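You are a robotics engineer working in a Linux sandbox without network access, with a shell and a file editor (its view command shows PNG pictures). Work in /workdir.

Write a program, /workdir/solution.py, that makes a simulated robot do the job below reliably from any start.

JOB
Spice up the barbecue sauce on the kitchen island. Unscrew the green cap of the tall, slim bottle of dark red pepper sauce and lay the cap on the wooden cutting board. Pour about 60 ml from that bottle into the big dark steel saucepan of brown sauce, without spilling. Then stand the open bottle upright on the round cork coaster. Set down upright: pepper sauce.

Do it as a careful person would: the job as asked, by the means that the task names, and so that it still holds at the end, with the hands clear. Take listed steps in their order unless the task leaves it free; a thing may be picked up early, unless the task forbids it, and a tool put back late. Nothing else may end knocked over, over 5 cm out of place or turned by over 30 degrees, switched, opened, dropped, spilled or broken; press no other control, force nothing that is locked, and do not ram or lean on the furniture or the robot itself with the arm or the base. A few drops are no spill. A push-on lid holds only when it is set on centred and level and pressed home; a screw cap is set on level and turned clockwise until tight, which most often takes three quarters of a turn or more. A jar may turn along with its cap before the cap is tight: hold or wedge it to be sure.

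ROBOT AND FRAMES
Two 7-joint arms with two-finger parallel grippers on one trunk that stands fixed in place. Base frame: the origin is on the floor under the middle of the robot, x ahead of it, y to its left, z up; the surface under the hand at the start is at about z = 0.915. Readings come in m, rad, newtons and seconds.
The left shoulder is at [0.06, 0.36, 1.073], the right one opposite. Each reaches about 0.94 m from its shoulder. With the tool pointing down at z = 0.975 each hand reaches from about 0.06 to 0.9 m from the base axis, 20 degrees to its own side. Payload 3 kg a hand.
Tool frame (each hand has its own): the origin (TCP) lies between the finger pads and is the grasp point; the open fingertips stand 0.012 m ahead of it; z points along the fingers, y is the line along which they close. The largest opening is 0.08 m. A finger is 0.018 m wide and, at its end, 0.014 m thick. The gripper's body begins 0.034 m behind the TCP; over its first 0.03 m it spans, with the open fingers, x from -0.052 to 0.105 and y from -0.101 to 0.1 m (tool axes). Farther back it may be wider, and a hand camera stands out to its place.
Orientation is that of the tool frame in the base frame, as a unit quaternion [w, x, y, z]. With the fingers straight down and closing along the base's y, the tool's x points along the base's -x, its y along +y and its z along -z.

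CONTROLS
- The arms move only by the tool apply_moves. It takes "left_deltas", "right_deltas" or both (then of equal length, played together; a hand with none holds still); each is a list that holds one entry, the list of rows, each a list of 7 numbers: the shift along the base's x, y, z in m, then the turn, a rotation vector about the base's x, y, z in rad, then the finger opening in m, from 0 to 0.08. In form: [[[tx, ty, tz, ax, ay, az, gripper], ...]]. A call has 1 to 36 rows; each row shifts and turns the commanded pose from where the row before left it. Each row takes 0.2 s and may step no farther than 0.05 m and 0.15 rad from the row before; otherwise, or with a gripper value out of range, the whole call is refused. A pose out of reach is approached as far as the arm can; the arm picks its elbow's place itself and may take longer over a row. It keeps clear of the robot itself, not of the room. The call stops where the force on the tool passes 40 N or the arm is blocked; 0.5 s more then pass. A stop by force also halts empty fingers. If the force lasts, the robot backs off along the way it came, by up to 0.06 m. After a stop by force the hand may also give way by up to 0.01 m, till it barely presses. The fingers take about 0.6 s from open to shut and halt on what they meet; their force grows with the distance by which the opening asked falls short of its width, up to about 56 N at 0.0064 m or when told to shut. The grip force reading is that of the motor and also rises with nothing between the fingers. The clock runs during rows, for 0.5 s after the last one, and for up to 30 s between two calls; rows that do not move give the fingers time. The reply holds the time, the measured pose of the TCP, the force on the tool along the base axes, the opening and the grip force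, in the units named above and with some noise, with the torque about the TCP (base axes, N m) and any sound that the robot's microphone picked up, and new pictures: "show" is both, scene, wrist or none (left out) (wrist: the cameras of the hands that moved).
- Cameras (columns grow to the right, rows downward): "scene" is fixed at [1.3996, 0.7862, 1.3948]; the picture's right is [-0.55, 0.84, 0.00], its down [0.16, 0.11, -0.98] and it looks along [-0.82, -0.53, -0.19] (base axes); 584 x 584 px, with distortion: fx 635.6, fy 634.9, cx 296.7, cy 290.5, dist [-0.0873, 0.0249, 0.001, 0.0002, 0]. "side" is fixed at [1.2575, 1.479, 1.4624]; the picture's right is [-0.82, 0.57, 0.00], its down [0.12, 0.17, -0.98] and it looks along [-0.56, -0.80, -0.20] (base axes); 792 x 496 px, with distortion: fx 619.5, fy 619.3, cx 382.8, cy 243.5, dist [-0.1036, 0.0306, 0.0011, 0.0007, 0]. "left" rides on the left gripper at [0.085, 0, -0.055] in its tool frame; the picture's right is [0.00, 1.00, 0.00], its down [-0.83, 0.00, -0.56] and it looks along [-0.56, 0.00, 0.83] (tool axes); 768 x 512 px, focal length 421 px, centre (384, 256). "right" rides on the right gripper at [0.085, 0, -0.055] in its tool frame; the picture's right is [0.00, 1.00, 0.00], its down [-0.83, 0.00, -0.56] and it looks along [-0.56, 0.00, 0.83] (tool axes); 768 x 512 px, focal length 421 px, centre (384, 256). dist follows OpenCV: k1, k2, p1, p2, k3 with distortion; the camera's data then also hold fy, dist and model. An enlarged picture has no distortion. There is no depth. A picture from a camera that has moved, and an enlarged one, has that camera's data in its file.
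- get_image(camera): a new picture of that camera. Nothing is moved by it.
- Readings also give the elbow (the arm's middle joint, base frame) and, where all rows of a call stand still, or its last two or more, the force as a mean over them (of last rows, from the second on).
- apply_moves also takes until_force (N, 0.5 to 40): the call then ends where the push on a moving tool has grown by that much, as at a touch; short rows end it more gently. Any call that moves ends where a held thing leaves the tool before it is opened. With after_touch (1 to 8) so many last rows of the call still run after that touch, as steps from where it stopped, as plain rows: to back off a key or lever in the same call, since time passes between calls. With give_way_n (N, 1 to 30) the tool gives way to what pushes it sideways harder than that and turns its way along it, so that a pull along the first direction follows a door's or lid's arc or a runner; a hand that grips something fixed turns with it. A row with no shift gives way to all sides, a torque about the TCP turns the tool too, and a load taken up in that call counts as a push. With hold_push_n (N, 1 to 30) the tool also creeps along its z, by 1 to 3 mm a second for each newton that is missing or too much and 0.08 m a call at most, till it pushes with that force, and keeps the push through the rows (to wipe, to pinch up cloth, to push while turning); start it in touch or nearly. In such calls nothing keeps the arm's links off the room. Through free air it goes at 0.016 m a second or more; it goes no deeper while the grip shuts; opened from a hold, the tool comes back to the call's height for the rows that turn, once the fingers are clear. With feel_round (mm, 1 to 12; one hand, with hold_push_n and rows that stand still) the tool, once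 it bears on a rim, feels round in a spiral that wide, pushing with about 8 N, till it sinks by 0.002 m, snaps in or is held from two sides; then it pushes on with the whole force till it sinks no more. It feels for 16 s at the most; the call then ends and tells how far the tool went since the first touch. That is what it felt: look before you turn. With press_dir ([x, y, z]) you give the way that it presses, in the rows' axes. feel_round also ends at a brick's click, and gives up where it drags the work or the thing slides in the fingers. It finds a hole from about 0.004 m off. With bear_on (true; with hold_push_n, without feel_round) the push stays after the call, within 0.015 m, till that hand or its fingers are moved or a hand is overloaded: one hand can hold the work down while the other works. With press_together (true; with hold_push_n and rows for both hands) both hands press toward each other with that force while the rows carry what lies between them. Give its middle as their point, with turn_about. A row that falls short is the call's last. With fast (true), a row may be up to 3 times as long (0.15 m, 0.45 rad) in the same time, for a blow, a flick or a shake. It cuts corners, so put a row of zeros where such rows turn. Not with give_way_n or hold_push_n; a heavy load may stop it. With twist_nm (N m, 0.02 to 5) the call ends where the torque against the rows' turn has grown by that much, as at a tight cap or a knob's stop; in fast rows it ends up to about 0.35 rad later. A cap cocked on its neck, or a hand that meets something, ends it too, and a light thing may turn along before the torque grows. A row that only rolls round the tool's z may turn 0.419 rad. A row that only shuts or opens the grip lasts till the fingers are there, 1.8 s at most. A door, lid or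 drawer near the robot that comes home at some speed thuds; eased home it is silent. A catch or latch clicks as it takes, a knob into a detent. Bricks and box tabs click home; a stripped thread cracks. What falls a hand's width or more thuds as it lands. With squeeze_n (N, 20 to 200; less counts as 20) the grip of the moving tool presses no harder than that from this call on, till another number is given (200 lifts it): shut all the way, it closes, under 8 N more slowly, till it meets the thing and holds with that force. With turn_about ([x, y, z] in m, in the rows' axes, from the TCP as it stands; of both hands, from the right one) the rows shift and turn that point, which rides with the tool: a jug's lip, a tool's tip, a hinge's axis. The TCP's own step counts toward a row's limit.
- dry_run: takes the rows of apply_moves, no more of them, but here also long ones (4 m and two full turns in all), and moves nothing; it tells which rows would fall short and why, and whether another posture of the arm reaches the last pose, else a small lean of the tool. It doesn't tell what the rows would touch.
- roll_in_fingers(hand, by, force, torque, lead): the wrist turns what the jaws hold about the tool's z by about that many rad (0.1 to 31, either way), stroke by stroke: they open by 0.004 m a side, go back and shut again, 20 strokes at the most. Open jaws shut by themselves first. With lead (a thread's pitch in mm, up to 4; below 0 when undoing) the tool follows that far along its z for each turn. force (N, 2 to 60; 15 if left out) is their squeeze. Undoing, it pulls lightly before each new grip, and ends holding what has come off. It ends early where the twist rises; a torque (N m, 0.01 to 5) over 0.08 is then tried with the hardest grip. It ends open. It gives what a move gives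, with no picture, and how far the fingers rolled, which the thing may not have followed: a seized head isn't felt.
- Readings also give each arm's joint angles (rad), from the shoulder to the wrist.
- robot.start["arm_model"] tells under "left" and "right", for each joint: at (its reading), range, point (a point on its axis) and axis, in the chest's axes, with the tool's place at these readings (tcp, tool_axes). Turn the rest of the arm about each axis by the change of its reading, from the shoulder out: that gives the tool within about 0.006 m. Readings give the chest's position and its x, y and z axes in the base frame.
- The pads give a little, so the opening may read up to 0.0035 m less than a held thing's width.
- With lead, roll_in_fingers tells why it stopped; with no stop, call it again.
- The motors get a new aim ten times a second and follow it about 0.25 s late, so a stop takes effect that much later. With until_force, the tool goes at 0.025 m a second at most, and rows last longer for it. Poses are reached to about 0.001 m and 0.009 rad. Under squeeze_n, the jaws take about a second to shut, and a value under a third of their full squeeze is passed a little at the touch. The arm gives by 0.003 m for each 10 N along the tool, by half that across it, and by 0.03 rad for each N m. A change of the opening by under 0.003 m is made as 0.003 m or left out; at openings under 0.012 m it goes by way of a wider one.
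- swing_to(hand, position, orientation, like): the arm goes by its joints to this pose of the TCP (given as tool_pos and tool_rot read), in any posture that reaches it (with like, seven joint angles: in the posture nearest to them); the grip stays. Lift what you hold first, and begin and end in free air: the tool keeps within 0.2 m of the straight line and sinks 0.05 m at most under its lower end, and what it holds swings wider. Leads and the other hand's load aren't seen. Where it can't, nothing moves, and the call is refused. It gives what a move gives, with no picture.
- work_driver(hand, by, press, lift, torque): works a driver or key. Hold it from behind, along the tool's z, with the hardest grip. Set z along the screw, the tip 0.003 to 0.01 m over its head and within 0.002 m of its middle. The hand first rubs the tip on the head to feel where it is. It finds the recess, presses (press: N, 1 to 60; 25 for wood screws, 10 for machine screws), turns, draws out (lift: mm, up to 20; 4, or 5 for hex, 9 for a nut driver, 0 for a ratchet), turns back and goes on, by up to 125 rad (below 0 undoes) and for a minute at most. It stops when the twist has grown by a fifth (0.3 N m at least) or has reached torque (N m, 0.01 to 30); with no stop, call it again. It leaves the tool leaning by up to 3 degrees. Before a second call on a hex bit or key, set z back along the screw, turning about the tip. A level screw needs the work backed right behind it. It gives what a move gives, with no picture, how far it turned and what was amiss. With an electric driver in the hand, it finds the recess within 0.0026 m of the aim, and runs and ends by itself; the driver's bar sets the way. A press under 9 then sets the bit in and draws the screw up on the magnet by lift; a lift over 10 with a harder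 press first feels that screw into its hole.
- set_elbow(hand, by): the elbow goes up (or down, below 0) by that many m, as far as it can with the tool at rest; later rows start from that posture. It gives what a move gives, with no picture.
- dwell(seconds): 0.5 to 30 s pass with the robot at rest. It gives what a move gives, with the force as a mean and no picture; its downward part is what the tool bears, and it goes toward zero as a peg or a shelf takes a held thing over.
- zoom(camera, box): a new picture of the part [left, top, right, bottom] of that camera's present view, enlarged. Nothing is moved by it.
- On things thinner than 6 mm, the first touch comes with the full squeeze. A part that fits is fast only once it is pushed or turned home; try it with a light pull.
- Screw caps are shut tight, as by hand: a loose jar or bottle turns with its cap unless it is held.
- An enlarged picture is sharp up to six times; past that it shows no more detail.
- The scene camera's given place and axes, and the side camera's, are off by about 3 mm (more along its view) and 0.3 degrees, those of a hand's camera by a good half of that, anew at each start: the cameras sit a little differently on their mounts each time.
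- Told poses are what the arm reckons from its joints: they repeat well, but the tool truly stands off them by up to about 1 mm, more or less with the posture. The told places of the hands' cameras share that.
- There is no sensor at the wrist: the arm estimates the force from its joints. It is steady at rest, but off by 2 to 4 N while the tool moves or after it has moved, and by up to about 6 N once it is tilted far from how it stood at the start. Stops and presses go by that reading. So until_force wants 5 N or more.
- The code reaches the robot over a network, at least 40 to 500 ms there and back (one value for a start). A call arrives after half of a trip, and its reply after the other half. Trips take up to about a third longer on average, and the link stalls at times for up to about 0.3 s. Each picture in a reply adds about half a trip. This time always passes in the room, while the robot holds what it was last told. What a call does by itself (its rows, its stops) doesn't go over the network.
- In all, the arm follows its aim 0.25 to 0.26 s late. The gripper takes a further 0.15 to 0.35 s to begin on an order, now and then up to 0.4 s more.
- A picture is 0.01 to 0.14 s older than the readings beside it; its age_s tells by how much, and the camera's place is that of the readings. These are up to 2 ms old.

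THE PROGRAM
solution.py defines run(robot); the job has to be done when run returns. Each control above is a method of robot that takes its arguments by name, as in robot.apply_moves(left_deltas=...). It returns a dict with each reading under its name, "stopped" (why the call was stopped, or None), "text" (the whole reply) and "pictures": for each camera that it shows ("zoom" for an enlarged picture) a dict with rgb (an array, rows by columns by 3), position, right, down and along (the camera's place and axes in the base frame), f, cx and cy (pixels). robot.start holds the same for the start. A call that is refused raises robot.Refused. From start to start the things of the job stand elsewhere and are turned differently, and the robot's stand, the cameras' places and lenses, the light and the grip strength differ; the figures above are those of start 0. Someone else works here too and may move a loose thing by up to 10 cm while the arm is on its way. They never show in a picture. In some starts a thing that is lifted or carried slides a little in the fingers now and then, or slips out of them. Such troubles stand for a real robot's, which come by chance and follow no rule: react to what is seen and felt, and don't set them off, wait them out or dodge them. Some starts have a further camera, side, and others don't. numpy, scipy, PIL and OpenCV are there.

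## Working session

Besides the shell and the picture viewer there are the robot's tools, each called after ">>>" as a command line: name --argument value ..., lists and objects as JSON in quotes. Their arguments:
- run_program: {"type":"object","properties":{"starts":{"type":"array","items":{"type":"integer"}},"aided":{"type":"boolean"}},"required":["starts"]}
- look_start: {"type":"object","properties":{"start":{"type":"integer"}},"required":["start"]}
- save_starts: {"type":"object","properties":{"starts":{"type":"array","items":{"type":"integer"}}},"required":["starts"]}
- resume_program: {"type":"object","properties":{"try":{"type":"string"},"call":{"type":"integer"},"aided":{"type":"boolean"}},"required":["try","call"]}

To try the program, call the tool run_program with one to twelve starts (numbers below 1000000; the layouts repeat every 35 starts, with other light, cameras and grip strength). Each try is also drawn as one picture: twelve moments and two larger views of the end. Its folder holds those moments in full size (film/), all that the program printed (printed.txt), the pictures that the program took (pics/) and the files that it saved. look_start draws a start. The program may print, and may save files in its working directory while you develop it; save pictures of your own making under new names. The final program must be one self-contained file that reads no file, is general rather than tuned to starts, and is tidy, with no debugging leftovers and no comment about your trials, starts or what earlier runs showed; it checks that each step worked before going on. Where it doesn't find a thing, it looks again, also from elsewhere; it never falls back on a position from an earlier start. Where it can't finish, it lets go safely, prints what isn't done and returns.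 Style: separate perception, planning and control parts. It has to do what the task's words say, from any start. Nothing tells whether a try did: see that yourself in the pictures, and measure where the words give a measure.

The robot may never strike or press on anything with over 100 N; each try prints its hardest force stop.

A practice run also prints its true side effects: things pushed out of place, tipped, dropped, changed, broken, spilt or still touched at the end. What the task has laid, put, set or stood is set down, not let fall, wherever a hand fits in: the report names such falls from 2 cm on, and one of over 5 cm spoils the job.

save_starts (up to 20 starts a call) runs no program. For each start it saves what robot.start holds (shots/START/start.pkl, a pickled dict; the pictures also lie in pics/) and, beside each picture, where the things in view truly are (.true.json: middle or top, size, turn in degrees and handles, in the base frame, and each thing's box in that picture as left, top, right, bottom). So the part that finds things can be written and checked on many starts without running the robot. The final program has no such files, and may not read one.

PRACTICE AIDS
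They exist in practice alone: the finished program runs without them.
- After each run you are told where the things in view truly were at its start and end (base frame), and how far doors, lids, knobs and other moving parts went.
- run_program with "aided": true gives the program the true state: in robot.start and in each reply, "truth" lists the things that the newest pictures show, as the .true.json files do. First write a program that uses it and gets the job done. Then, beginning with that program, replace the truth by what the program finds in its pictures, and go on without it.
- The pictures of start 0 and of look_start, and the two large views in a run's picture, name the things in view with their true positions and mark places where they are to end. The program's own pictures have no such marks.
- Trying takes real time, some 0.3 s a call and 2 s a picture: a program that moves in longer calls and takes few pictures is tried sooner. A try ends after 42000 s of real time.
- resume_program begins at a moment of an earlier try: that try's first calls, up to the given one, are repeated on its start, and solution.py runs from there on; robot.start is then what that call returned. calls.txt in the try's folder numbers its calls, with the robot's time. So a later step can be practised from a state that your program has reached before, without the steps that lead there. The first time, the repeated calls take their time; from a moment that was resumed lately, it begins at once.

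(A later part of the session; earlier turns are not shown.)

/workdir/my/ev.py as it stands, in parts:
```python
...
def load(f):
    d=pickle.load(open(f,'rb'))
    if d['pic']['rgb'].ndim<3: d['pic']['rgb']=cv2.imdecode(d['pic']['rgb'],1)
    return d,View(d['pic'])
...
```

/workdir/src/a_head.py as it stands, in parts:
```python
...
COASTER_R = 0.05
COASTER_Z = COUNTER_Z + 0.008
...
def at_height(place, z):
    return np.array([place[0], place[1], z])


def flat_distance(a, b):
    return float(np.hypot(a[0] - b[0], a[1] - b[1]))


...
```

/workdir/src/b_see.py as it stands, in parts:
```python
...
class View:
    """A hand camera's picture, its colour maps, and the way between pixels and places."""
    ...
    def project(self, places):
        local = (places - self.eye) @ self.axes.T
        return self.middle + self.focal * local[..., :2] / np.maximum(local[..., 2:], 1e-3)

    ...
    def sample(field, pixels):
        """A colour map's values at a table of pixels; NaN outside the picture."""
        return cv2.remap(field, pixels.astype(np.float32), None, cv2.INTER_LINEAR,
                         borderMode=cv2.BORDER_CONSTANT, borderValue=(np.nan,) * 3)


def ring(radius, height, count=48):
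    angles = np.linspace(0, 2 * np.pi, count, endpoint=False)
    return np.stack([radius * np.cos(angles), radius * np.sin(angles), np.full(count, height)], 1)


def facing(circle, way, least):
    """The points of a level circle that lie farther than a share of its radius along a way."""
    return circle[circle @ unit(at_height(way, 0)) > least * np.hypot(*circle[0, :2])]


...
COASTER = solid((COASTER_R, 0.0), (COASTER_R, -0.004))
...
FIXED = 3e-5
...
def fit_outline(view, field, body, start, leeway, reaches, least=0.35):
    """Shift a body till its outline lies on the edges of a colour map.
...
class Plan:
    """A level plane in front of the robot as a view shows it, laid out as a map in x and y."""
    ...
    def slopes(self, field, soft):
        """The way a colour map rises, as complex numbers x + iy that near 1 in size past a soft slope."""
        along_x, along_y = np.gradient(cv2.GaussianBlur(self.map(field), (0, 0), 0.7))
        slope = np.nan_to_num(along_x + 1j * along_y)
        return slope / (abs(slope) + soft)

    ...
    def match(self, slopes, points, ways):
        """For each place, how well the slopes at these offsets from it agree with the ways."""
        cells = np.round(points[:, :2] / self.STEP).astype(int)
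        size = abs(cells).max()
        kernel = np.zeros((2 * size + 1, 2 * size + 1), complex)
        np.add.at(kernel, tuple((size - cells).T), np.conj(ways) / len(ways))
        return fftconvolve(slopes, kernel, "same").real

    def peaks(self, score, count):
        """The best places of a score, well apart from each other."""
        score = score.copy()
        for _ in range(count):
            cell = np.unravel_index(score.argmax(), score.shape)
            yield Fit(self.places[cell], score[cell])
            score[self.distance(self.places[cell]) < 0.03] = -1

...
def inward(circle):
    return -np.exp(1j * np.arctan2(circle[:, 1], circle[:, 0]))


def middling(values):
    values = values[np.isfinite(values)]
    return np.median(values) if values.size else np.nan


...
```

>>> run_program --starts '[492497,527918,563199,598480,634185,669256,704537,739895,775169,810591]' --aided false

```text
start 492497: the program ran to its end; ended at 224 s after 95 calls; force stops 0; side effects: none; picture: runs/026_start492497/film.png
truly, at the start (base frame, m): pepper sauce bottle middle [0.243, -0.172, 1.041], turned -76.0 degrees; wooden cutting board middle [0.438, 0.349, 0.926], turned 90.0 degrees; steel saucepan middle [0.353, 0.383, 1.011], turned -169.0 degrees; cork coaster middle [0.348, -0.313, 0.919], turned -88.0 degrees; banded bunch of collard greens middle [0.413, -0.489, 1.115], turned 90.0 degrees; lid middle [0.363, 0.013, 1.127], turned 94.0 degrees; lid middle [0.243, -0.172, 1.156], turned -76.0 degrees; cookbook cover middle [0.501, -0.31, 1.047], turned to 0.0 degrees (shut 0.0, open 175.0); cookbook middle [0.488, -0.313, 1.052], turned 93.0 degrees; first chapters of the cookbook middle [0.496, -0.312, 1.046], turned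 to 0.0 degrees (shut 0.0, open 165.0); whiskey bottle middle [0.363, 0.013, 1.025], turned 94.0 degrees; pig-shaped vase middle [0.387, -0.51, 1.03], turned 128.0 degrees
truly, at the end (base frame, m): pepper sauce bottle middle [0.346, -0.309, 1.049], turned -177.0 degrees; wooden cutting board middle [0.438, 0.349, 0.926], turned 90.0 degrees; steel saucepan middle [0.353, 0.383, 1.011], turned -169.0 degrees; cork coaster middle [0.348, -0.313, 0.919], turned -88.0 degrees; banded bunch of collard greens middle [0.413, -0.489, 1.115], turned 90.0 degrees; cookbook middle [0.488, -0.313, 1.052], turned 93.0 degrees; first chapters of the cookbook middle [0.496, -0.312, 1.046], turned to 0.0 degrees (shut 0.0, open 165.0); cookbook cover middle [0.501, -0.31, 1.047], turned to 0.0 degrees (shut 0.0, open 175.0); pig-shaped vase middle [0.387, -0.51, 1.03], turned 128.0 degrees; teaspoon middle [0.641, 0.357, 0.955], turned -124.0 degrees; red spatula middle [0.478, 0.54, 0.944], turned 180.0 degrees; mustard ramekin middle [0.655, 0.377, 0.941], turned 90.0 degrees; lid middle [0.363, 0.013, 1.127], turned 94.0 degrees; glass measuring jug middle [0.411, -0.11, 0.978], turned 95.0 degrees; spice tin lid middle [0.275, -0.5, 0.921], turned 90.0 degrees; tomato middle [0.541, 0.171, 0.97]
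truly, parts that move: cookbook cover turns from 0 (shut) to 175 (open) degrees: 0 at the start, 0 to 0 on the way, 0 at the end; first chapters of the cookbook turns from 0 (shut) to 165 (open) degrees: 0 at the start, 0 to 0 on the way, 0 at the end
Poured 63 ml.

start 527918: the program ran to its end; ended at 221 s after 95 calls; force stops 0; side effects: none; picture: runs/026_start527918/film.png
truly, at the start (base frame, m): pepper sauce bottle middle [0.305, -0.089, 1.041], turned 90.0 degrees; wooden cutting board middle [0.488, 0.249, 0.926], turned 90.0 degrees; steel saucepan middle [0.403, 0.283, 1.011], turned -169.0 degrees; banded bunch of collard greens middle [0.463, -0.589, 1.115], turned 90.0 degrees; cookbook middle [0.538, -0.413, 1.052], turned 93.0 degrees; cookbook cover middle [0.551, -0.41, 1.047], turned to 0.0 degrees (shut 0.0, open 175.0); first chapters of the cookbook middle [0.546, -0.412, 1.046], turned to 0.0 degrees (shut 0.0, open 165.0); lid middle [0.305, -0.089, 1.156], turned 90.0 degrees; lid middle [0.413, -0.087, 1.127], turned 94.0 degrees; pig-shaped vase middle [0.437, -0.61, 1.03], turned 128.0 degrees; glass measuring jug middle [0.461, -0.21, 0.978], turned 95.0 degrees; honey dipper middle [0.628, -0.289, 0.962], turned 88.0 degrees; honey ramekin middle [0.659, -0.294, 0.941], turned 90.0 degrees; cornbread middle [0.713, -0.492, 0.941]; cast-iron skillet middle [0.723, -0.577, 0.944], turned -83.0 degrees; whiskey bottle middle [0.413, -0.087, 1.025], turned 94.0 degrees
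truly, at the end (base frame, m): pepper sauce bottle middle [0.354, -0.395, 1.05], turned -11.0 degrees; wooden cutting board middle [0.488, 0.249, 0.926], turned 90.0 degrees; steel saucepan middle [0.403, 0.283, 1.011], turned -169.0 degrees; cork coaster middle [0.355, -0.395, 0.919], turned 144.0 degrees; banded bunch of collard greens middle [0.463, -0.589, 1.115], turned 90.0 degrees; cookbook middle [0.538, -0.413, 1.052], turned 93.0 degrees; first chapters of the cookbook middle [0.546, -0.412, 1.046], turned to 0.0 degrees (shut 0.0, open 165.0); cookbook cover middle [0.551, -0.41, 1.047], turned to 0.0 degrees (shut 0.0, open 175.0); red spatula middle [0.528, 0.44, 0.944], turned 180.0 degrees; pig-shaped vase middle [0.437, -0.61, 1.03], turned 128.0 degrees; lid middle [0.413, -0.087, 1.127], turned 94.0 degrees; glass measuring jug middle [0.461, -0.21, 0.978], turned 95.0 degrees; teaspoon middle [0.691, 0.257, 0.955], turned -124.0 degrees; mustard ramekin middle [0.705, 0.277, 0.941], turned 90.0 degrees; spice tin lid middle [0.325, -0.6, 0.921], turned 90.0 degrees; whiskey bottle middle [0.413, -0.087, 1.025], turned 94.0 degrees
truly, parts that move: cookbook cover turns from 0 (shut) to 175 (open) degrees: 0 at the start, 0 to 0 on the way, 0 at the end; first chapters of the cookbook turns from 0 (shut) to 165 (open) degrees: 0 at the start, 0 to 0 on the way, 0 at the end
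Poured 61 ml.

start 563199: the program ran to its end; ended at 204 s after 87 calls; force stops 0; side effects: none; picture: runs/026_start563199/film.png
truly, at the start (base frame, m): pepper sauce bottle middle [0.264, -0.182, 1.041], turned 104.0 degrees; wooden cutting board middle [0.438, 0.299, 0.926], turned 90.0 degrees; steel saucepan middle [0.353, 0.333, 1.011], turned -169.0 degrees; cork coaster middle [0.339, -0.333, 0.919], turned -16.0 degrees; banded bunch of collard greens middle [0.413, -0.539, 1.115], turned 90.0 degrees; lid middle [0.363, -0.037, 1.127], turned 94.0 degrees; lid middle [0.264, -0.182, 1.156], turned 104.0 degrees; cookbook cover middle [0.501, -0.361, 1.047], turned to 0.0 degrees (shut 0.0, open 175.0); cookbook middle [0.488, -0.363, 1.052], turned 93.0 degrees; first chapters of the cookbook middle [0.496, -0.362, 1.046], turned to 0.0 degrees (shut 0.0, open 165.0); whiskey bottle middle [0.363, -0.037, 1.025], turned 94.0 degrees; pig-shaped vase middle [0.387, -0.56, 1.03], turned 128.0 degrees; glass measuring jug middle [0.411, -0.16, 0.978], turned 95.0 degrees
truly, at the end (base frame, m): pepper sauce bottle middle [0.339, -0.336, 1.049], turned -2.0 degrees; wooden cutting board middle [0.438, 0.299, 0.926], turned 90.0 degrees; steel saucepan middle [0.353, 0.333, 1.011], turned -169.0 degrees; cork coaster middle [0.339, -0.333, 0.919], turned -16.0 degrees; banded bunch of collard greens middle [0.413, -0.539, 1.115], turned 90.0 degrees; cookbook middle [0.488, -0.363, 1.052], turned 93.0 degrees; first chapters of the cookbook middle [0.496, -0.362, 1.046], turned to 0.0 degrees (shut 0.0, open 165.0); cookbook cover middle [0.501, -0.361, 1.047], turned to 0.0 degrees (shut 0.0, open 175.0); lid middle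 [0.363, -0.037, 1.127], turned 94.0 degrees; red spatula middle [0.478, 0.49, 0.944], turned 180.0 degrees; pig-shaped vase middle [0.387, -0.56, 1.03], turned 128.0 degrees; glass measuring jug middle [0.411, -0.16, 0.978], turned 95.0 degrees; teaspoon middle [0.641, 0.307, 0.955], turned -124.0 degrees; mustard ramekin middle [0.656, 0.327, 0.941], turned 90.0 degrees; whiskey bottle middle [0.363, -0.037, 1.025], turned 94.0 degrees; spice tin lid middle [0.275, -0.55, 0.921], turned 90.0 degrees
truly, parts that move: cookbook cover turns from 0 (shut) to 175 (open) degrees: 0 at the start, 0 to 0 on the way, 0 at the end; first chapters of the cookbook turns from 0 (shut) to 165 (open) degrees: 0 at the start, 0 to 0 on the way, 0 at the end
Poured 56 ml.

start 598480: the program ran to its end; ended at 180 s after 87 calls; force stops 0; side effects: none; picture: runs/026_start598480/film.png
truly, at the start (base frame, m): pepper sauce bottle middle [0.246, -0.071, 1.041], turned 129.0 degrees; wooden cutting board middle [0.438, 0.299, 0.926], turned 90.0 degrees; steel saucepan middle [0.353, 0.333, 1.011], turned -169.0 degrees; cork coaster middle [0.319, -0.342, 0.919], turned -115.0 degrees; cookbook cover middle [0.501, -0.361, 1.047], turned to 0.0 degrees (shut 0.0, open 175.0); first chapters of the cookbook middle [0.496, -0.362, 1.046], turned to 0.0 degrees (shut 0.0, open 165.0); cookbook middle [0.488, -0.363, 1.052], turned 93.0 degrees; lid middle [0.363, -0.037, 1.127], turned 94.0 degrees; banded bunch of collard greens middle [0.413, -0.539, 1.115], turned 90.0 degrees; lid middle [0.246, -0.071, 1.156], turned 129.0 degrees; honey dipper middle [0.578, -0.24, 0.962], turned 88.0 degrees; glass measuring jug middle [0.411, -0.16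, 0.978], turned 95.0 degrees; honey ramekin middle [0.608, -0.245, 0.941], turned 90.0 degrees; tomato middle [0.541, 0.121, 0.97]; pig-shaped vase middle [0.387, -0.56, 1.03], turned 128.0 degrees; whiskey bottle middle [0.363, -0.037, 1.025], turned 94.0 degrees
truly, at the end (base frame, m): pepper sauce bottle middle [0.319, -0.341, 1.049], turned 16.0 degrees; wooden cutting board middle [0.438, 0.299, 0.926], turned 90.0 degrees; steel saucepan middle [0.353, 0.333, 1.011], turned -169.0 degrees; cork coaster middle [0.319, -0.342, 0.919], turned -115.0 degrees; banded bunch of collard greens middle [0.413, -0.539, 1.115], turned 90.0 degrees; cookbook middle [0.488, -0.363, 1.052], turned 93.0 degrees; first chapters of the cookbook middle [0.496, -0.362, 1.046], turned to 0.0 degrees (shut 0.0, open 165.0); cookbook cover middle [0.501, -0.361, 1.047], turned to 0.0 degrees (shut 0.0, open 175.0); red spatula middle [0.478, 0.49, 0.944], turned 180.0 degrees; lid middle [0.363, -0.037, 1.127], turned 94.0 degrees; pig-shaped vase middle [0.387, -0.56, 1.03], turned 128.0 degrees; teaspoon middle [0.641, 0.307, 0.955], turned -124.0 degrees; mustard ramekin middle [0.656, 0.327, 0.941], turned 90.0 degrees; glass measuring jug middle [0.411, -0.16, 0.978], turned 95.0 degrees; spice tin lid middle [0.275, -0.55, 0.921], turned 90.0 degrees; whiskey bottle middle [0.363, -0.037, 1.025], turned 94.0 degrees
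truly, parts that move: cookbook cover turns from 0 (shut) to 175 (open) degrees: 0 at the start, 0 to 0 on the way, 0 at the end; first chapters of the cookbook turns from 0 (shut) to 165 (open) degrees: 0 at the start, 0 to 0 on the way, 0 at the end
Poured 60 ml.

start 634185: the program ran to its end; ended at 227 s after 95 calls; force stops 0; side effects: none; picture: runs/026_start634185/film.png
truly, at the start (base frame, m): pepper sauce bottle middle [0.248, -0.162, 1.041], turned -6.0 degrees; wooden cutting board middle [0.438, 0.299, 0.926], turned 90.0 degrees; steel saucepan middle [0.353, 0.333, 1.011], turned -169.0 degrees; cork coaster middle [0.277, -0.33, 0.919], turned -42.0 degrees; banded bunch of collard greens middle [0.413, -0.539, 1.115], turned 90.0 degrees; lid middle [0.363, -0.037, 1.127], turned 94.0 degrees; cookbook cover middle [0.501, -0.36, 1.047], turned to 0.0 degrees (shut 0.0, open 175.0); cookbook middle [0.488, -0.363, 1.052], turned 93.0 degrees; first chapters of the cookbook middle [0.496, -0.362, 1.046], turned to 0.0 degrees (shut 0.0, open 165.0); lid middle [0.248, -0.162, 1.156], turned -6.0 degrees; pig-shaped vase middle [0.387, -0.56, 1.03], turned 128.0 degrees; whiskey bottle middle [0.363, -0.037, 1.025], turned 94.0 degrees; tomato middle [0.541, 0.121, 0.97]; empty ramekin middle [0.532, -0.004, 0.941], turned 90.0 degrees; glass measuring jug middle [0.411, -0.16, 0.978], turned 95.0 degrees; wooden spoon middle [0.426, 0.143, 0.944], turned -157.0 degrees
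truly, at the end (base frame, m): pepper sauce bottle middle [0.276, -0.33, 1.049], turned -130.0 degrees; wooden cutting board middle [0.438, 0.299, 0.926], turned 90.0 degrees; steel saucepan middle [0.353, 0.333, 1.011], turned -169.0 degrees; cork coaster middle [0.277, -0.33, 0.919], turned -42.0 degrees; banded bunch of collard greens middle [0.413, -0.539, 1.115], turned 90.0 degrees; cookbook middle [0.488, -0.363, 1.052], turned 93.0 degrees; first chapters of the cookbook middle [0.496, -0.362, 1.046], turned to 0.0 degrees (shut 0.0, open 165.0); cookbook cover middle [0.501, -0.36, 1.047], turned to 0.0 degrees (shut 0.0, open 175.0); red spatula middle [0.478, 0.49, 0.944], turned 180.0 degrees; lid middle [0.363, -0.037, 1.127], turned 94.0 degrees; teaspoon middle [0.641, 0.307, 0.955], turned -124.0 degrees; mustard ramekin middle [0.655, 0.327, 0.941], turned 90.0 degrees; pig-shaped vase middle [0.387, -0.56, 1.03], turned 128.0 degrees; glass measuring jug middle [0.411, -0.16, 0.978], turned 95.0 degrees; spice tin lid middle [0.275, -0.55, 0.921], turned 90.0 degrees; whiskey bottle middle [0.363, -0.037, 1.025], turned 94.0 degrees
truly, parts that move: cookbook cover turns from 0 (shut) to 175 (open) degrees: 0 at the start, 0 to 0 on the way, 0 at the end; first chapters of the cookbook turns from 0 (shut) to 165 (open) degrees: 0 at the start, 0 to 0 on the way, 0 at the end
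Poured 62 ml.

start 669256: the program ran to its end; ended at 28 s after 16 calls; force stops 0; side effects: none; picture: runs/026_start669256/film.png
truly, at the start (base frame, m): pepper sauce bottle middle [0.253, 0.056, 1.041], turned 168.0 degrees; wooden cutting board middle [0.438, 0.349, 0.926], turned 90.0 degrees; steel saucepan middle [0.353, 0.383, 1.011], turned -169.0 degrees; cork coaster middle [0.331, -0.296, 0.919], turned -133.0 degrees; lid middle [0.363, 0.013, 1.127], turned 94.0 degrees; lid middle [0.253, 0.056, 1.156], turned 168.0 degrees; glass measuring jug middle [0.411, -0.11, 0.978], turned 95.0 degrees; cookbook cover middle [0.501, -0.311, 1.047], turned to 0.0 degrees (shut 0.0, open 175.0); first chapters of the cookbook middle [0.496, -0.312, 1.046], turned to 0.0 degrees (shut 0.0, open 165.0); cookbook middle [0.488, -0.313, 1.052], turned 93.0 degrees; whiskey bottle middle [0.363, 0.013, 1.025], turned 94.0 degrees; salt ramekin middle [0.552, -0.083, 0.941], turned 90.0 degrees; honey dipper middle [0.578, -0.19, 0.962], turned 88.0 degrees; empty ramekin middle [0.532, 0.046, 0.941], turned 90.0 degrees; tomato middle [0.541, 0.171, 0.97]; wooden spoon middle [0.426, 0.193, 0.944], turned -157.0 degrees
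truly, at the end (base frame, m): pepper sauce bottle middle [0.253, 0.056, 1.041], turned 168.0 degrees; wooden cutting board middle [0.438, 0.349, 0.926], turned 90.0 degrees; steel saucepan middle [0.353, 0.383, 1.011], turned -169.0 degrees; cork coaster middle [0.331, -0.296, 0.919], turned -133.0 degrees; lid middle [0.363, 0.013, 1.127], turned 94.0 degrees; lid middle [0.253, 0.056, 1.156], turned 168.0 degrees; whiskey bottle middle [0.363, 0.013, 1.025], turned 94.0 degrees; glass measuring jug middle [0.411, -0.11, 0.978], turned 95.0 degrees
truly, parts that move: cookbook cover turns from 0 (shut) to 175 (open) degrees: 0 at the start, 0 to 0 on the way, 0 at the end; first chapters of the cookbook turns from 0 (shut) to 165 (open) degrees: 0 at the start, 0 to 0 on the way, 0 at the end
Stopped: the coaster wasn't found. Not done: unscrew the cap, lay the cap on the board, pour the sauce, stand the bottle on the coaster.

start 704537: the program ran to its end; ended at 192 s after 87 calls; force stops 0; side effects: none; picture: runs/026_start704537/film.png
truly, at the start (base frame, m): pepper sauce bottle middle [0.241, -0.035, 1.041], turned 165.0 degrees; wooden cutting board middle [0.438, 0.249, 0.926], turned 90.0 degrees; steel saucepan middle [0.353, 0.283, 1.011], turned -169.0 degrees; cork coaster middle [0.258, -0.242, 0.919], turned 98.0 degrees; cookbook cover middle [0.501, -0.41, 1.047], turned to 0.0 degrees (shut 0.0, open 175.0); first chapters of the cookbook middle [0.496, -0.412, 1.046], turned to 0.0 degrees (shut 0.0, open 165.0); cookbook middle [0.488, -0.413, 1.052], turned 93.0 degrees; lid middle [0.363, -0.087, 1.127], turned 94.0 degrees; honey dipper middle [0.578, -0.289, 0.962], turned 88.0 degrees; honey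 ramekin middle [0.609, -0.294, 0.941], turned 90.0 degrees; salt ramekin middle [0.552, -0.182, 0.941], turned 90.0 degrees; glass measuring jug middle [0.411, -0.21, 0.978], turned 95.0 degrees; empty ramekin middle [0.679, -0.186, 0.941], turned 90.0 degrees; lid middle [0.241, -0.035, 1.156], turned 165.0 degrees; banded bunch of collard greens middle [0.413, -0.589, 1.115], turned 90.0 degrees; spice tin middle [0.665, -0.077, 0.938], turned 98.0 degrees
truly, at the end (base frame, m): pepper sauce bottle middle [0.26, -0.241, 1.049], turned 49.0 degrees; wooden cutting board middle [0.438, 0.249, 0.926], turned 90.0 degrees; steel saucepan middle [0.353, 0.283, 1.011], turned -169.0 degrees; cork coaster middle [0.258, -0.242, 0.919], turned 98.0 degrees; lid middle [0.363, -0.087, 1.127], turned 94.0 degrees; red spatula middle [0.478, 0.44, 0.944], turned 180.0 degrees; whiskey bottle middle [0.363, -0.087, 1.025], turned 94.0 degrees; glass measuring jug middle [0.411, -0.21, 0.978], turned 95.0 degrees; cookbook middle [0.488, -0.413, 1.052], turned 93.0 degrees; first chapters of the cookbook middle [0.496, -0.412, 1.046], turned to 0.0 degrees (shut 0.0, open 165.0); cookbook cover middle [0.501, -0.41, 1.047], turned to 0.0 degrees (shut 0.0, open 175.0); teaspoon middle [0.641, 0.257, 0.955], turned -124.0 degrees; mustard ramekin middle [0.655, 0.277, 0.941], turned 90.0 degrees; banded bunch of collard greens middle [0.413, -0.589, 1.115], turned 90.0 degrees; paper towel roll middle [0.51, 0.556, 0.855], turned 90.0 degrees
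truly, parts that move: cookbook cover turns from 0 (shut) to 175 (open) degrees: 0 at the start, 0 to 0 on the way, 0 at the end; first chapters of the cookbook turns from 0 (shut) to 165 (open) degrees: 0 at the start, 0 to 0 on the way, 0 at the end
Poured 58 ml.

start 739895: the program ran to its end; ended at 202 s after 95 calls; force stops 0; side effects: none; picture: runs/026_start739895/film.png
truly, at the start (base frame, m): pepper sauce bottle middle [0.261, -0.168, 1.041], turned -87.0 degrees; wooden cutting board middle [0.438, 0.299, 0.926], turned 90.0 degrees; steel saucepan middle [0.353, 0.333, 1.011], turned -169.0 degrees; cork coaster middle [0.361, -0.353, 0.919], turned -126.0 degrees; lid middle [0.363, -0.037, 1.127], turned 94.0 degrees; lid middle [0.261, -0.168, 1.156], turned -87.0 degrees; banded bunch of collard greens middle [0.413, -0.539, 1.115], turned 90.0 degrees; cookbook middle [0.488, -0.363, 1.052], turned 93.0 degrees; cookbook cover middle [0.501, -0.361, 1.047], turned to 0.0 degrees (shut 0.0, open 175.0); first chapters of the cookbook middle [0.496, -0.362, 1.046], turned to 0.0 degrees (shut 0.0, open 165.0); tomato middle [0.541, 0.121, 0.97]; whiskey bottle middle [0.363, -0.037, 1.025], turned 94.0 degrees; wooden spoon middle [0.426, 0.143, 0.944], turned -157.0 degrees; empty ramekin middle [0.532, -0.004, 0.941], turned 90.0 degrees; glass measuring jug middle [0.411, -0.16, 0.978], turned 95.0 degrees; empty ramekin middle [0.676, 0.065, 0.941], turned 90.0 degrees
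truly, at the end (base frame, m): pepper sauce bottle middle [0.361, -0.35, 1.049], turned 165.0 degrees; wooden cutting board middle [0.438, 0.299, 0.926], turned 90.0 degrees; steel saucepan middle [0.353, 0.333, 1.011], turned -169.0 degrees; cork coaster middle [0.361, -0.353, 0.919], turned -126.0 degrees; banded bunch of collard greens middle [0.413, -0.539, 1.115], turned 90.0 degrees; cookbook middle [0.488, -0.363, 1.052], turned 93.0 degrees; first chapters of the cookbook middle [0.496, -0.362, 1.046], turned to 0.0 degrees (shut 0.0, open 165.0); cookbook cover middle [0.501, -0.361, 1.047], turned to 0.0 degrees (shut 0.0, open 175.0); pig-shaped vase middle [0.387, -0.56, 1.03], turned 128.0 degrees; red spatula middle [0.478, 0.49, 0.944], turned 180.0 degrees; lid middle [0.363, -0.037, 1.127], turned 94.0 degrees; teaspoon middle [0.641, 0.307, 0.955], turned -124.0 degrees; glass measuring jug middle [0.411, -0.16, 0.978], turned 95.0 degrees; mustard ramekin middle [0.656, 0.327, 0.941], turned 90.0 degrees; honey dipper middle [0.578, -0.24, 0.962], turned 88.0 degrees; spice tin lid middle [0.275, -0.55, 0.921], turned 90.0 degrees
truly, parts that move: cookbook cover turns from 0 (shut) to 175 (open) degrees: 0 at the start, 0 to 0 on the way, 0 at the end; first chapters of the cookbook turns from 0 (shut) to 165 (open) degrees: 0 at the start, 0 to 0 on the way, 0 at the end
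Poured 64 ml.

start 775169: the program ran to its end; ended at 209 s after 87 calls; force stops 0; side effects: none; picture: runs/026_start775169/film.png
truly, at the start (base frame, m): pepper sauce bottle middle [0.255, -0.039, 1.041], turned 90.0 degrees; wooden cutting board middle [0.438, 0.299, 0.926], turned 90.0 degrees; steel saucepan middle [0.353, 0.333, 1.011], turned -169.0 degrees; cork coaster middle [0.352, -0.324, 0.919], turned -158.0 degrees; lid middle [0.363, -0.037, 1.127], turned 94.0 degrees; cookbook cover middle [0.501, -0.361, 1.047], turned to 0.0 degrees (shut 0.0, open 175.0); first chapters of the cookbook middle [0.496, -0.362, 1.046], turned to 0.0 degrees (shut 0.0, open 165.0); cookbook middle [0.488, -0.363, 1.052], turned 93.0 degrees; lid middle [0.255, -0.039, 1.156], turned 90.0 degrees; glass measuring jug middle [0.411, -0.16, 0.978], turned 95.0 degrees; tomato middle [0.541, 0.121, 0.97]; honey dipper middle [0.578, -0.24, 0.962], turned 88.0 degrees; wooden spoon middle [0.426, 0.143, 0.944], turned -157.0 degrees; salt ramekin middle [0.552, -0.133, 0.941], turned 90.0 degrees; whiskey bottle middle [0.363, -0.037, 1.025], turned 94.0 degrees; honey ramekin middle [0.608, -0.245, 0.941], turned 90.0 degrees
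truly, at the end (base frame, m): pepper sauce bottle middle [0.35, -0.325, 1.049], turned -12.0 degrees; wooden cutting board middle [0.438, 0.299, 0.926], turned 90.0 degrees; steel saucepan middle [0.353, 0.333, 1.011], turned -169.0 degrees; cork coaster middle [0.352, -0.324, 0.919], turned -159.0 degrees; banded bunch of collard greens middle [0.413, -0.539, 1.115], turned 90.0 degrees; cookbook middle [0.488, -0.363, 1.052], turned 93.0 degrees; first chapters of the cookbook middle [0.496, -0.362, 1.046], turned to 0.0 degrees (shut 0.0, open 165.0); cookbook cover middle [0.501, -0.361, 1.047], turned to 0.0 degrees (shut 0.0, open 175.0); lid middle [0.363, -0.037, 1.127], turned 94.0 degrees; red spatula middle [0.478, 0.49, 0.944], turned 180.0 degrees; glass measuring jug middle [0.411, -0.16, 0.978], turned 95.0 degrees; pig-shaped vase middle [0.387, -0.56, 1.03], turned 128.0 degrees; teaspoon middle [0.641, 0.307, 0.955], turned -124.0 degrees; mustard ramekin middle [0.656, 0.327, 0.941], turned 90.0 degrees; whiskey bottle middle [0.363, -0.037, 1.025], turned 94.0 degrees; honey dipper middle [0.578, -0.24, 0.962], turned 88.0 degrees
truly, parts that move: cookbook cover turns from 0 (shut) to 175 (open) degrees: 0 at the start, 0 to 0 on the way, 0 at the end; first chapters of the cookbook turns from 0 (shut) to 165 (open) degrees: 0 at the start, 0 to 0 on the way, 0 at the end
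Poured 63 ml.

start 810591: the program ran to its end; ended at 179 s after 87 calls; force stops 0; side effects: none; picture: runs/026_start810591/film.png
truly, at the start (base frame, m): pepper sauce bottle middle [0.298, -0.116, 1.041], turned -119.0 degrees; wooden cutting board middle [0.488, 0.299, 0.926], turned 90.0 degrees; steel saucepan middle [0.403, 0.333, 1.011], turned -169.0 degrees; cork coaster middle [0.342, -0.344, 0.919], turned -176.0 degrees; lid middle [0.413, -0.037, 1.127], turned 94.0 degrees; banded bunch of collard greens middle [0.463, -0.539, 1.115], turned 90.0 degrees; cookbook middle [0.538, -0.363, 1.052], turned 93.0 degrees; lid middle [0.298, -0.116, 1.156], turned -119.0 degrees; first chapters of the cookbook middle [0.546, -0.362, 1.046], turned to 0.0 degrees (shut 0.0, open 165.0); cookbook cover middle [0.551, -0.361, 1.047], turned to 0.0 degrees (shut 0.0, open 175.0); whiskey bottle middle [0.413, -0.037, 1.025], turned 94.0 degrees; tomato middle [0.591, 0.121, 0.97]; wooden spoon middle [0.476, 0.143, 0.944], turned -157.0 degrees; pig-shaped vase middle [0.437, -0.56, 1.03], turned 128.0 degrees; glass measuring jug middle [0.461, -0.16, 0.978], turned 95.0 degrees; empty ramekin middle [0.582, -0.004, 0.941], turned 90.0 degrees
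truly, at the end (base frame, m): pepper sauce bottle middle [0.34, -0.342, 1.049], turned 129.0 degrees; wooden cutting board middle [0.488, 0.299, 0.926], turned 90.0 degrees; steel saucepan middle [0.403, 0.333, 1.011], turned -169.0 degrees; cork coaster middle [0.342, -0.344, 0.919], turned -176.0 degrees; banded bunch of collard greens middle [0.463, -0.539, 1.115], turned 90.0 degrees; cookbook middle [0.538, -0.363, 1.052], turned 93.0 degrees; first chapters of the cookbook middle [0.546, -0.362, 1.046], turned to 0.0 degrees (shut 0.0, open 165.0); cookbook cover middle [0.551, -0.361, 1.047], turned to 0.0 degrees (shut 0.0, open 175.0); red spatula middle [0.528, 0.49, 0.944], turned 180.0 degrees; lid middle [0.413, -0.037, 1.127], turned 94.0 degrees; pig-shaped vase middle [0.437, -0.56, 1.03], turned 128.0 degrees; teaspoon middle [0.691, 0.307, 0.955], turned -124.0 degrees; glass measuring jug middle [0.461, -0.16, 0.978], turned 95.0 degrees; mustard ramekin middle [0.706, 0.327, 0.941], turned 90.0 degrees; spice tin lid middle [0.325, -0.55, 0.921], turned 90.0 degrees; whiskey bottle middle [0.413, -0.037, 1.025], turned 94.0 degrees
truly, parts that move: first chapters of the cookbook turns from 0 (shut) to 165 (open) degrees: 0 at the start, 0 to 0 on the way, 0 at the end; cookbook cover turns from 0 (shut) to 175 (open) degrees: 0 at the start, 0 to 0 on the way, 0 at the end
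Poured 57 ml.
```

```bash
cd /workdir; ls runs/026_start669256/pics; ls runs/026_start810591/pics | grep png | tr '\n' ' '; cat runs/026_start669256/pics/$(ls runs/026_start669256/pics | grep json | tail -1); echo; cat my/tile.py; cat my/ev.py; cat my/t20.py; ls runs/01[1234]*/d_*.pkl | wc -l; ls shots | wc -l; mkdir -p my/keep; for d in runs/026*; do cp -r $d/pics my/keep/$(basename $d); done; du -sh my/keep
```

```text
000_left.json
000_left.png
000_right.json
000_right.png
000_scene.json
000_scene.png
000_side.json
000_side.png
002_left.json
002_left.png
005_left.json
005_left.png
007_left.json
007_left.png
010_right.json
010_right.png
012_right.json
012_right.png
015_right.json
015_right.png
017_right.json
017_right.png
000_left.png 000_right.png 000_scene.png 000_side.png 002_left.png 005_left.png 007_left.png 010_right.png 014_right.png 016_right.png 018_right.png 021_right.png 027_left.png 033_left.png 044_right.png 046_right.png 054_right.png 057_right.png 061_left.png 063_right.png 066_right.png 071_left.png 074_right.png 076_right.png 081_left.png 085_left.png 088_right.png 090_right.png 097_right.png 100_right.png 104_right.png 108_right.png {"position": [0.3214, -0.0542, 1.4802], "right": [0.0041, 1.0, -0.001], "down": [0.9688, -0.0037, 0.2479], "along": [0.2479, -0.002, -0.9688], "f": 420.6, "cx": 384.0, "cy": 256.0, "age_s": 0.123}
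import sys,cv2,numpy as np
# tile.py out cols cellw files...
out,cols,w=sys.argv[1],int(sys.argv[2]),int(sys.argv[3]); fs=sys.argv[4:]
ims=[]
for f in fs:
    im=cv2.imread(f); im=cv2.resize(im,(w,int(im.shape[0]*w/im.shape[1])),interpolation=cv2.INTER_AREA)
    cv2.putText(im,'/'.join(f.split('/')[-3:]).replace('/pics','')[-34:],(3,14),0,0.45,(0,255,0),1); ims.append(im)
rows=[]
for i in range(0,len(ims),cols):
    r=ims[i:i+cols]; h=max(x.shape[0] for x in r)
    r=[np.pad(x,((0,h-x.shape[0]),(0,0),(0,0))) for x in r]; r=np.hstack(r); rows.append(np.pad(r,((0,0),(0,cols*w-r.shape[1]),(0,0))))
cv2.imwrite(out,np.vstack(rows))
import sys,pickle,glob,numpy as np,cv2
np.set_printoptions(precision=4,suppress=True,linewidth=200,legacy='1.25')
exec(''.join(open(f'/workdir/src/{n}.py').read() for n in ('a_head','b_see','c_plan')))
def load(f):
    d=pickle.load(open(f,'rb'))
    if d['pic']['rgb'].ndim<3: d['pic']['rgb']=cv2.imdecode(d['pic']['rgb'],1)
    return d,View(d['pic'])
def draw(im,view,pts,col=(0,255,255)):
    h=cv2.convexHull((view.project(pts)*16).astype(np.int32)); cv2.polylines(im,[h],True,col,1,cv2.LINE_AA,4)
def bgr(d): return np.ascontiguousarray(d['pic']['rgb'][...,::-1])
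def sheet(ims,cols,w=None,out='/workdir/my/t.png'):
    if w: ims=[cv2.resize(i,(w,w*i.shape[0]//i.shape[1]),interpolation=cv2.INTER_AREA) for i in ims]
    ims=list(ims)
    while len(ims)%cols: ims.append(ims[0]*0)
    cv2.imwrite(out,np.vstack([np.hstack(ims[i:i+cols]) for i in range(0,len(ims),cols)]))
def pan_true(d):
    t=d['T']['steel saucepan']; a=np.radians(t['yaw']); return np.array(t['centre'][:2])-.0835*np.array([np.cos(a),np.sin(a)])
exec(open('/workdir/my/ev.py').read())
from multiprocessing import Pool
def one(f):
    d,v=load(f); p,R=d['pose']['right']
    if p[2]>1.22: return
    c=at_height(d['T']['cork coaster']['centre'],COASTER_Z)
    fits=[fit_coaster(v,c+[.006*np.cos(a),.006*np.sin(a),0]) for a in np.arange(0,6.2,1.05)]
    negs=[]
    for r in (.025,.035,.05,.08,.1):
      for a in np.arange(0,6.2,.8):
        s=c+[r*np.cos(a),r*np.sin(a),0]; g=fit_coaster(v,s)
        if flat_distance(g.place,s)<.015 and g.support: negs.append((round(g.support,2),r))
    return '%s z %.3f min %.2f err %.0f %s'%(f[5:24],p[2],min(g.support for g in fits),max(flat_distance(g.place,c) for g in fits)*1e3,sorted(negs)[::-1][:4])
fs=sorted(set(glob.glob('runs/01[12]*/d_*lower_onto*')+glob.glob('runs/011*/d_*stand*')))
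with Pool(8) as P: print('\n'.join(o for o in P.map(one,fs) if o))
1214
35
165M	my/keep
```

```bash
cd /workdir && python my/tile.py my/t_coaster669.png 2 700 runs/026_start669256/pics/01?_right.png && cat > my/t30.py <<'E'
exec(open('/workdir/my/ev.py').read())
import json
def loadp(f):
    p=json.load(open(f[:-4]+'.json')); p['rgb']=cv2.imread(f)[...,::-1]; return p,View(p)
if __name__=='__main__':
  c=np.array([.331,-.296,COASTER_Z])
  for f in sorted(glob.glob('my/keep/026_start669256/01?_right.png')):
    p,view=loadp(f)
    plan=Plan(view,COASTER_Z); circle=ring(COASTER_R,0.,90)
    score=plan.match(plan.slopes(view.pink+view.yellow,.03),circle,inward(circle))
    print(f[-13:],[(round(flat_distance(k.place,c)*1e3),round(k.support,2)) for k in plan.peaks(score,4)])
    border=view.project(c+facing(ring(COASTER_R-.009,0.,90),view.eye-c,0.))[None]
    pink,yellow=(middling(view.sample(x,border)) for x in (view.pink,view.yellow))
    cork=np.clip(1.5-np.hypot(view.pink-pink,view.yellow-yellow)/.1,0,1)
    print('   pink %.2f y-p %.2f even %.2f'%(pink,yellow-pink,(view.sample(cork,border)>.9).mean()),np.nanmedian(view.sample(view.colour,border)[0],0),fit_outline(view,cork,COASTER,c,[.01,.01,FIXED],(10,6,3)))
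E
python my/t30.py
```

```text
010_right.png [(4, 0.79), (319, 0.59), (540, 0.55), (406, 0.54)]
   pink 0.09 y-p 0.10 even 1.00 [81.2761 73.3659 58.8735] Fit(place=array([ 0.3291, -0.2952,  0.923 ]), support=1.0)
012_right.png [(4, 0.78), (429, 0.52), (550, 0.47), (580, 0.46)]
   pink 0.10 y-p 0.11 even 1.00 [68.2967 61.2205 48.9805] Fit(place=array([ 0.3305, -0.295 ,  0.923 ]), support=0.9888888888888889)
015_right.png [(2, 0.79), (439, 0.51), (218, 0.4), (334, 0.38)]
   pink 0.09 y-p 0.10 even 1.00 [72.9912 65.5385 52.0031] Fit(place=array([ 0.3305, -0.2947,  0.923 ]), support=0.9777777777777777)
017_right.png [(4, 0.78), (412, 0.68), (547, 0.68), (286, 0.53)]
   pink 0.10 y-p 0.11 even 1.00 [85.2614 76.7948 61.5903] Fit(place=array([ 0.3301, -0.2959,  0.923 ]), support=0.9444444444444444)
```

View /workdir/my/t_coaster669.png

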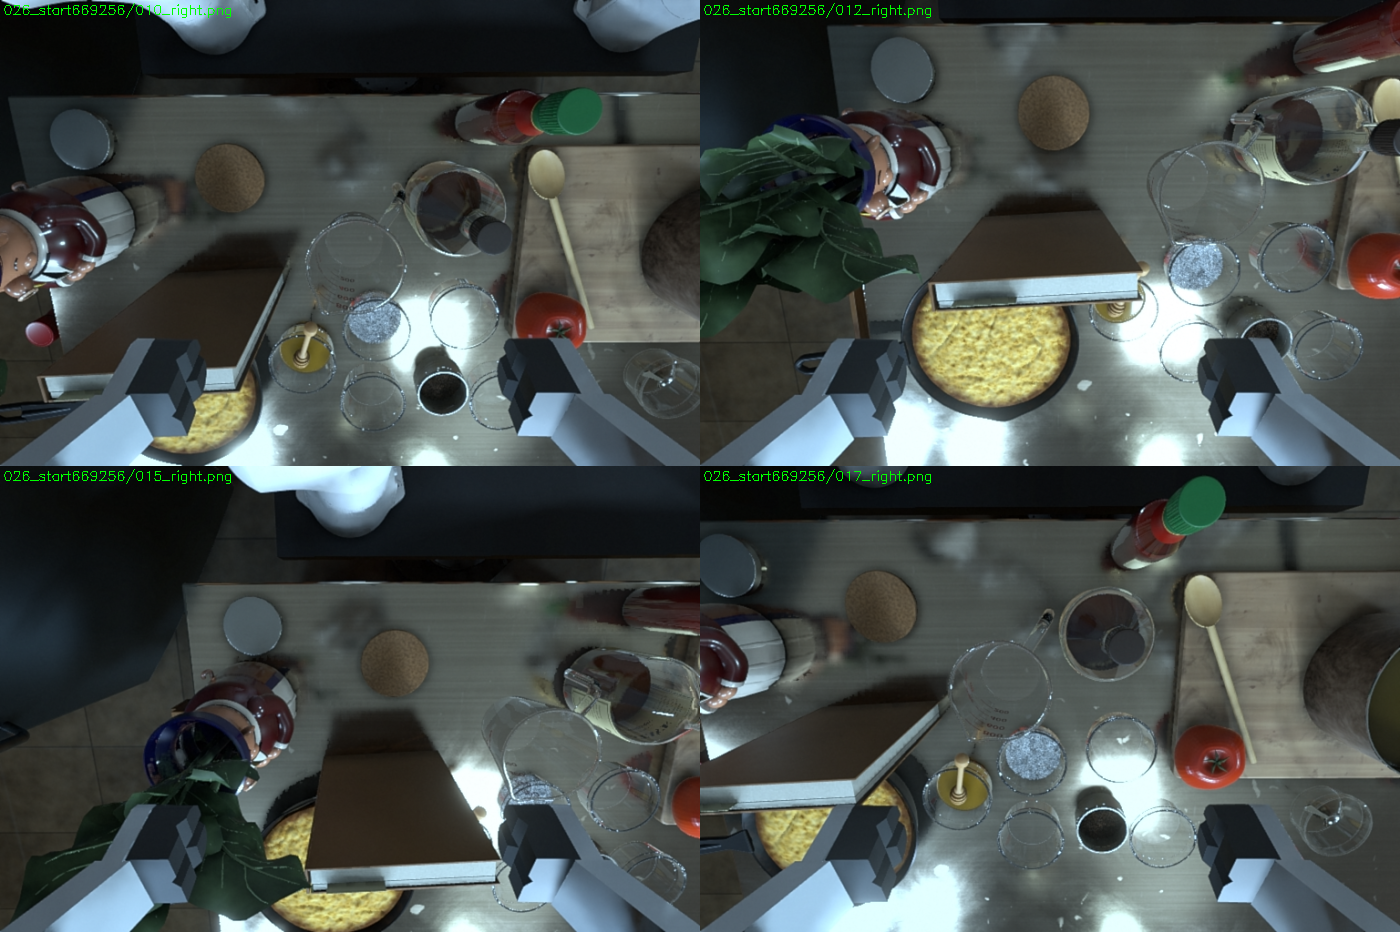

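```bash
cd /workdir && cat > my/t31.py <<'E'
exec(open('/workdir/my/ev.py').read())
import json,re
def loadp(f):
    p=json.load(open(f[:-4]+'.json')); p['rgb']=cv2.imread(f)[...,::-1]; return p,View(p)
items=[]
for run in sorted(glob.glob('runs/01[1234]*')):
    for f in sorted(glob.glob(run+'/d_*survey*')):
        d,v=load(f)
        if d['cam']=='right': items.append((run[5:],v,at_height(d['T']['cork coaster']['centre'],COASTER_Z))); break
C={492497:(.348,-.313),527918:(.355,-.395),563199:(.339,-.333),598480:(.319,-.342),634185:(.277,-.33),669256:(.331,-.296),704537:(.258,-.242),739895:(.361,-.353),775169:(.352,-.324),810591:(.342,-.344)}
for s,c in C.items():
    f=sorted(glob.glob(f'my/keep/026_start{s}/0*_right.png'))[1]; items.append((str(s),loadp(f)[1],at_height(c,COASTER_Z)))
R=[]
for n,v,c in items:
    b=v.project(c+ring(COASTER_R-.012,0.,90))[None]
    fin=np.concatenate([v.colour[470:500,70:100].reshape(-1,3),v.colour[470:500,668:698].reshape(-1,3)]).mean(0)
    row=[middling(v.sample(v.pink,b)),middling(v.sample(v.yellow,b)),np.log(fin[0]/fin[1]),np.log(fin[1]/fin[2]),np.median(v.pink),np.median(v.yellow),fin[1]/100]
    R.append(row)
R=np.array(R); o=R[:,0].argsort()
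for i in list(o[:5])+list(o[-4:]): print(items[i][0].ljust(16),np.round(R[i],2))
print(len(R),'raw',R[:,:2].mean(0),R[:,:2].std(0))
for n,k in (('finger',2),('median',4)): D=R[:,:2]-R[:,k:k+2]; print(n,R[:,k:k+2].mean(0),D.mean(0),D.std(0),D.min(0),D.max(0))
E
python my/t31.py
```

```text
669256           [ 0.1   0.21 -0.2  -0.13 -0.08  0.03  1.17]
810591           [ 0.27  0.31 -0.02 -0.03  0.1   0.13  1.15]
014_start4144    [ 0.29  0.37 -0.03  0.    0.1   0.17  1.15]
012_start14      [ 0.29  0.33 -0.   -0.01  0.11  0.14  1.11]
012_start13      [0.3  0.32 0.03 0.   0.12 0.14 0.98]
013_start24      [0.39 0.41 0.08 0.04 0.2  0.21 1.04]
014_start2071    [0.39 0.4  0.09 0.03 0.2  0.21 1.33]
011_start10      [0.39 0.41 0.09 0.05 0.21 0.22 0.98]
012_start21      [0.4  0.41 0.09 0.05 0.21 0.22 1.2 ]
49 raw [0.3422 0.369 ] [0.0466 0.0381]
finger [0.046  0.0157] [0.2963 0.3533] [0.0154 0.0152] [0.2607 0.3192] [0.3294 0.3882]
median [0.1583 0.1792] [0.1839 0.1898] [0.0104 0.0121] [0.1645 0.1695] [0.2056 0.2143]
```

```bash
cd /workdir && cat > my/cast.py <<'E'
import sys,glob,cv2,numpy as np
np.set_printoptions(precision=2,suppress=True)
def cast(f):
    im=cv2.imread(f)[...,::-1].astype(float)
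    fin=np.concatenate([im[470:500,70:100].reshape(-1,3),im[470:500,668:698].reshape(-1,3)]).mean(0) if im.shape[1]==768 else np.ones(3)
    r,g,b=np.moveaxis(im+8,2,0)
    return np.array([np.log(fin[0]/fin[1]),np.log(fin[1]/fin[2]),np.median(np.log(r/g)),np.median(np.log(g/b)),fin[1]/100,np.median(g)/100])
if __name__=='__main__':
    for f in sorted(glob.glob(sys.argv[1])): print(f[-28:],cast(f))
E
python my/cast.py 'my/keep/026_start669256/*.png'; python my/cast.py 'my/keep/026_start810591/0[01]*.png' | head -9; python my/tile.py my/t_cast669.png 4 380 my/keep/026_start669256/000*.png my/keep/026_start810591/000*.png; ls shots/3 shots/3/pics
```

```text
026_start669256/000_left.png [ 0.02 -0.05  0.18  0.15  1.53  0.76]
26_start669256/000_right.png [-0.23 -0.16 -0.07  0.04  1.51  0.88]
26_start669256/000_scene.png [0.   0.   0.22 0.21 0.01 0.63]
026_start669256/000_side.png [0.   0.   0.25 0.21 0.01 0.7 ]
026_start669256/002_left.png [0.09 0.02 0.17 0.15 0.94 0.79]
026_start669256/005_left.png [0.1  0.02 0.18 0.16 0.87 0.75]
026_start669256/007_left.png [0.1  0.02 0.18 0.16 0.8  0.69]
26_start669256/010_right.png [-0.2  -0.13 -0.08  0.03  1.17  0.77]
26_start669256/012_right.png [-0.2  -0.14 -0.08  0.04  1.29  0.88]
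26_start669256/015_right.png [-0.22 -0.15 -0.09  0.03  1.27  0.56]
26_start669256/017_right.png [-0.2  -0.13 -0.08  0.03  1.22  0.85]
026_start810591/000_left.png [ 0.02 -0.02  0.18  0.17  1.17  0.65]
26_start810591/000_right.png [-0.06 -0.07  0.1   0.14  1.52  0.58]
26_start810591/000_scene.png [0.   0.   0.19 0.14 0.01 0.61]
026_start810591/000_side.png [0.   0.   0.2  0.17 0.01 0.54]
026_start810591/002_left.png [0.05 0.02 0.18 0.19 0.97 0.56]
026_start810591/005_left.png [0.06 0.02 0.19 0.19 1.03 0.64]
026_start810591/007_left.png [0.06 0.02 0.19 0.19 0.96 0.6 ]
26_start810591/010_right.png [-0.02 -0.03  0.1   0.13  1.15  0.65]
26_start810591/014_right.png [-0.02 -0.03  0.1   0.13  1.08  0.61]
shots/3:
pics
start.pkl

shots/3/pics:
000_left.json
000_left.png
000_left.true.json
000_right.json
000_right.png
000_right.true.json
000_scene.json
000_scene.png
000_scene.true.json
000_side.json
000_side.png
000_side.true.json
```

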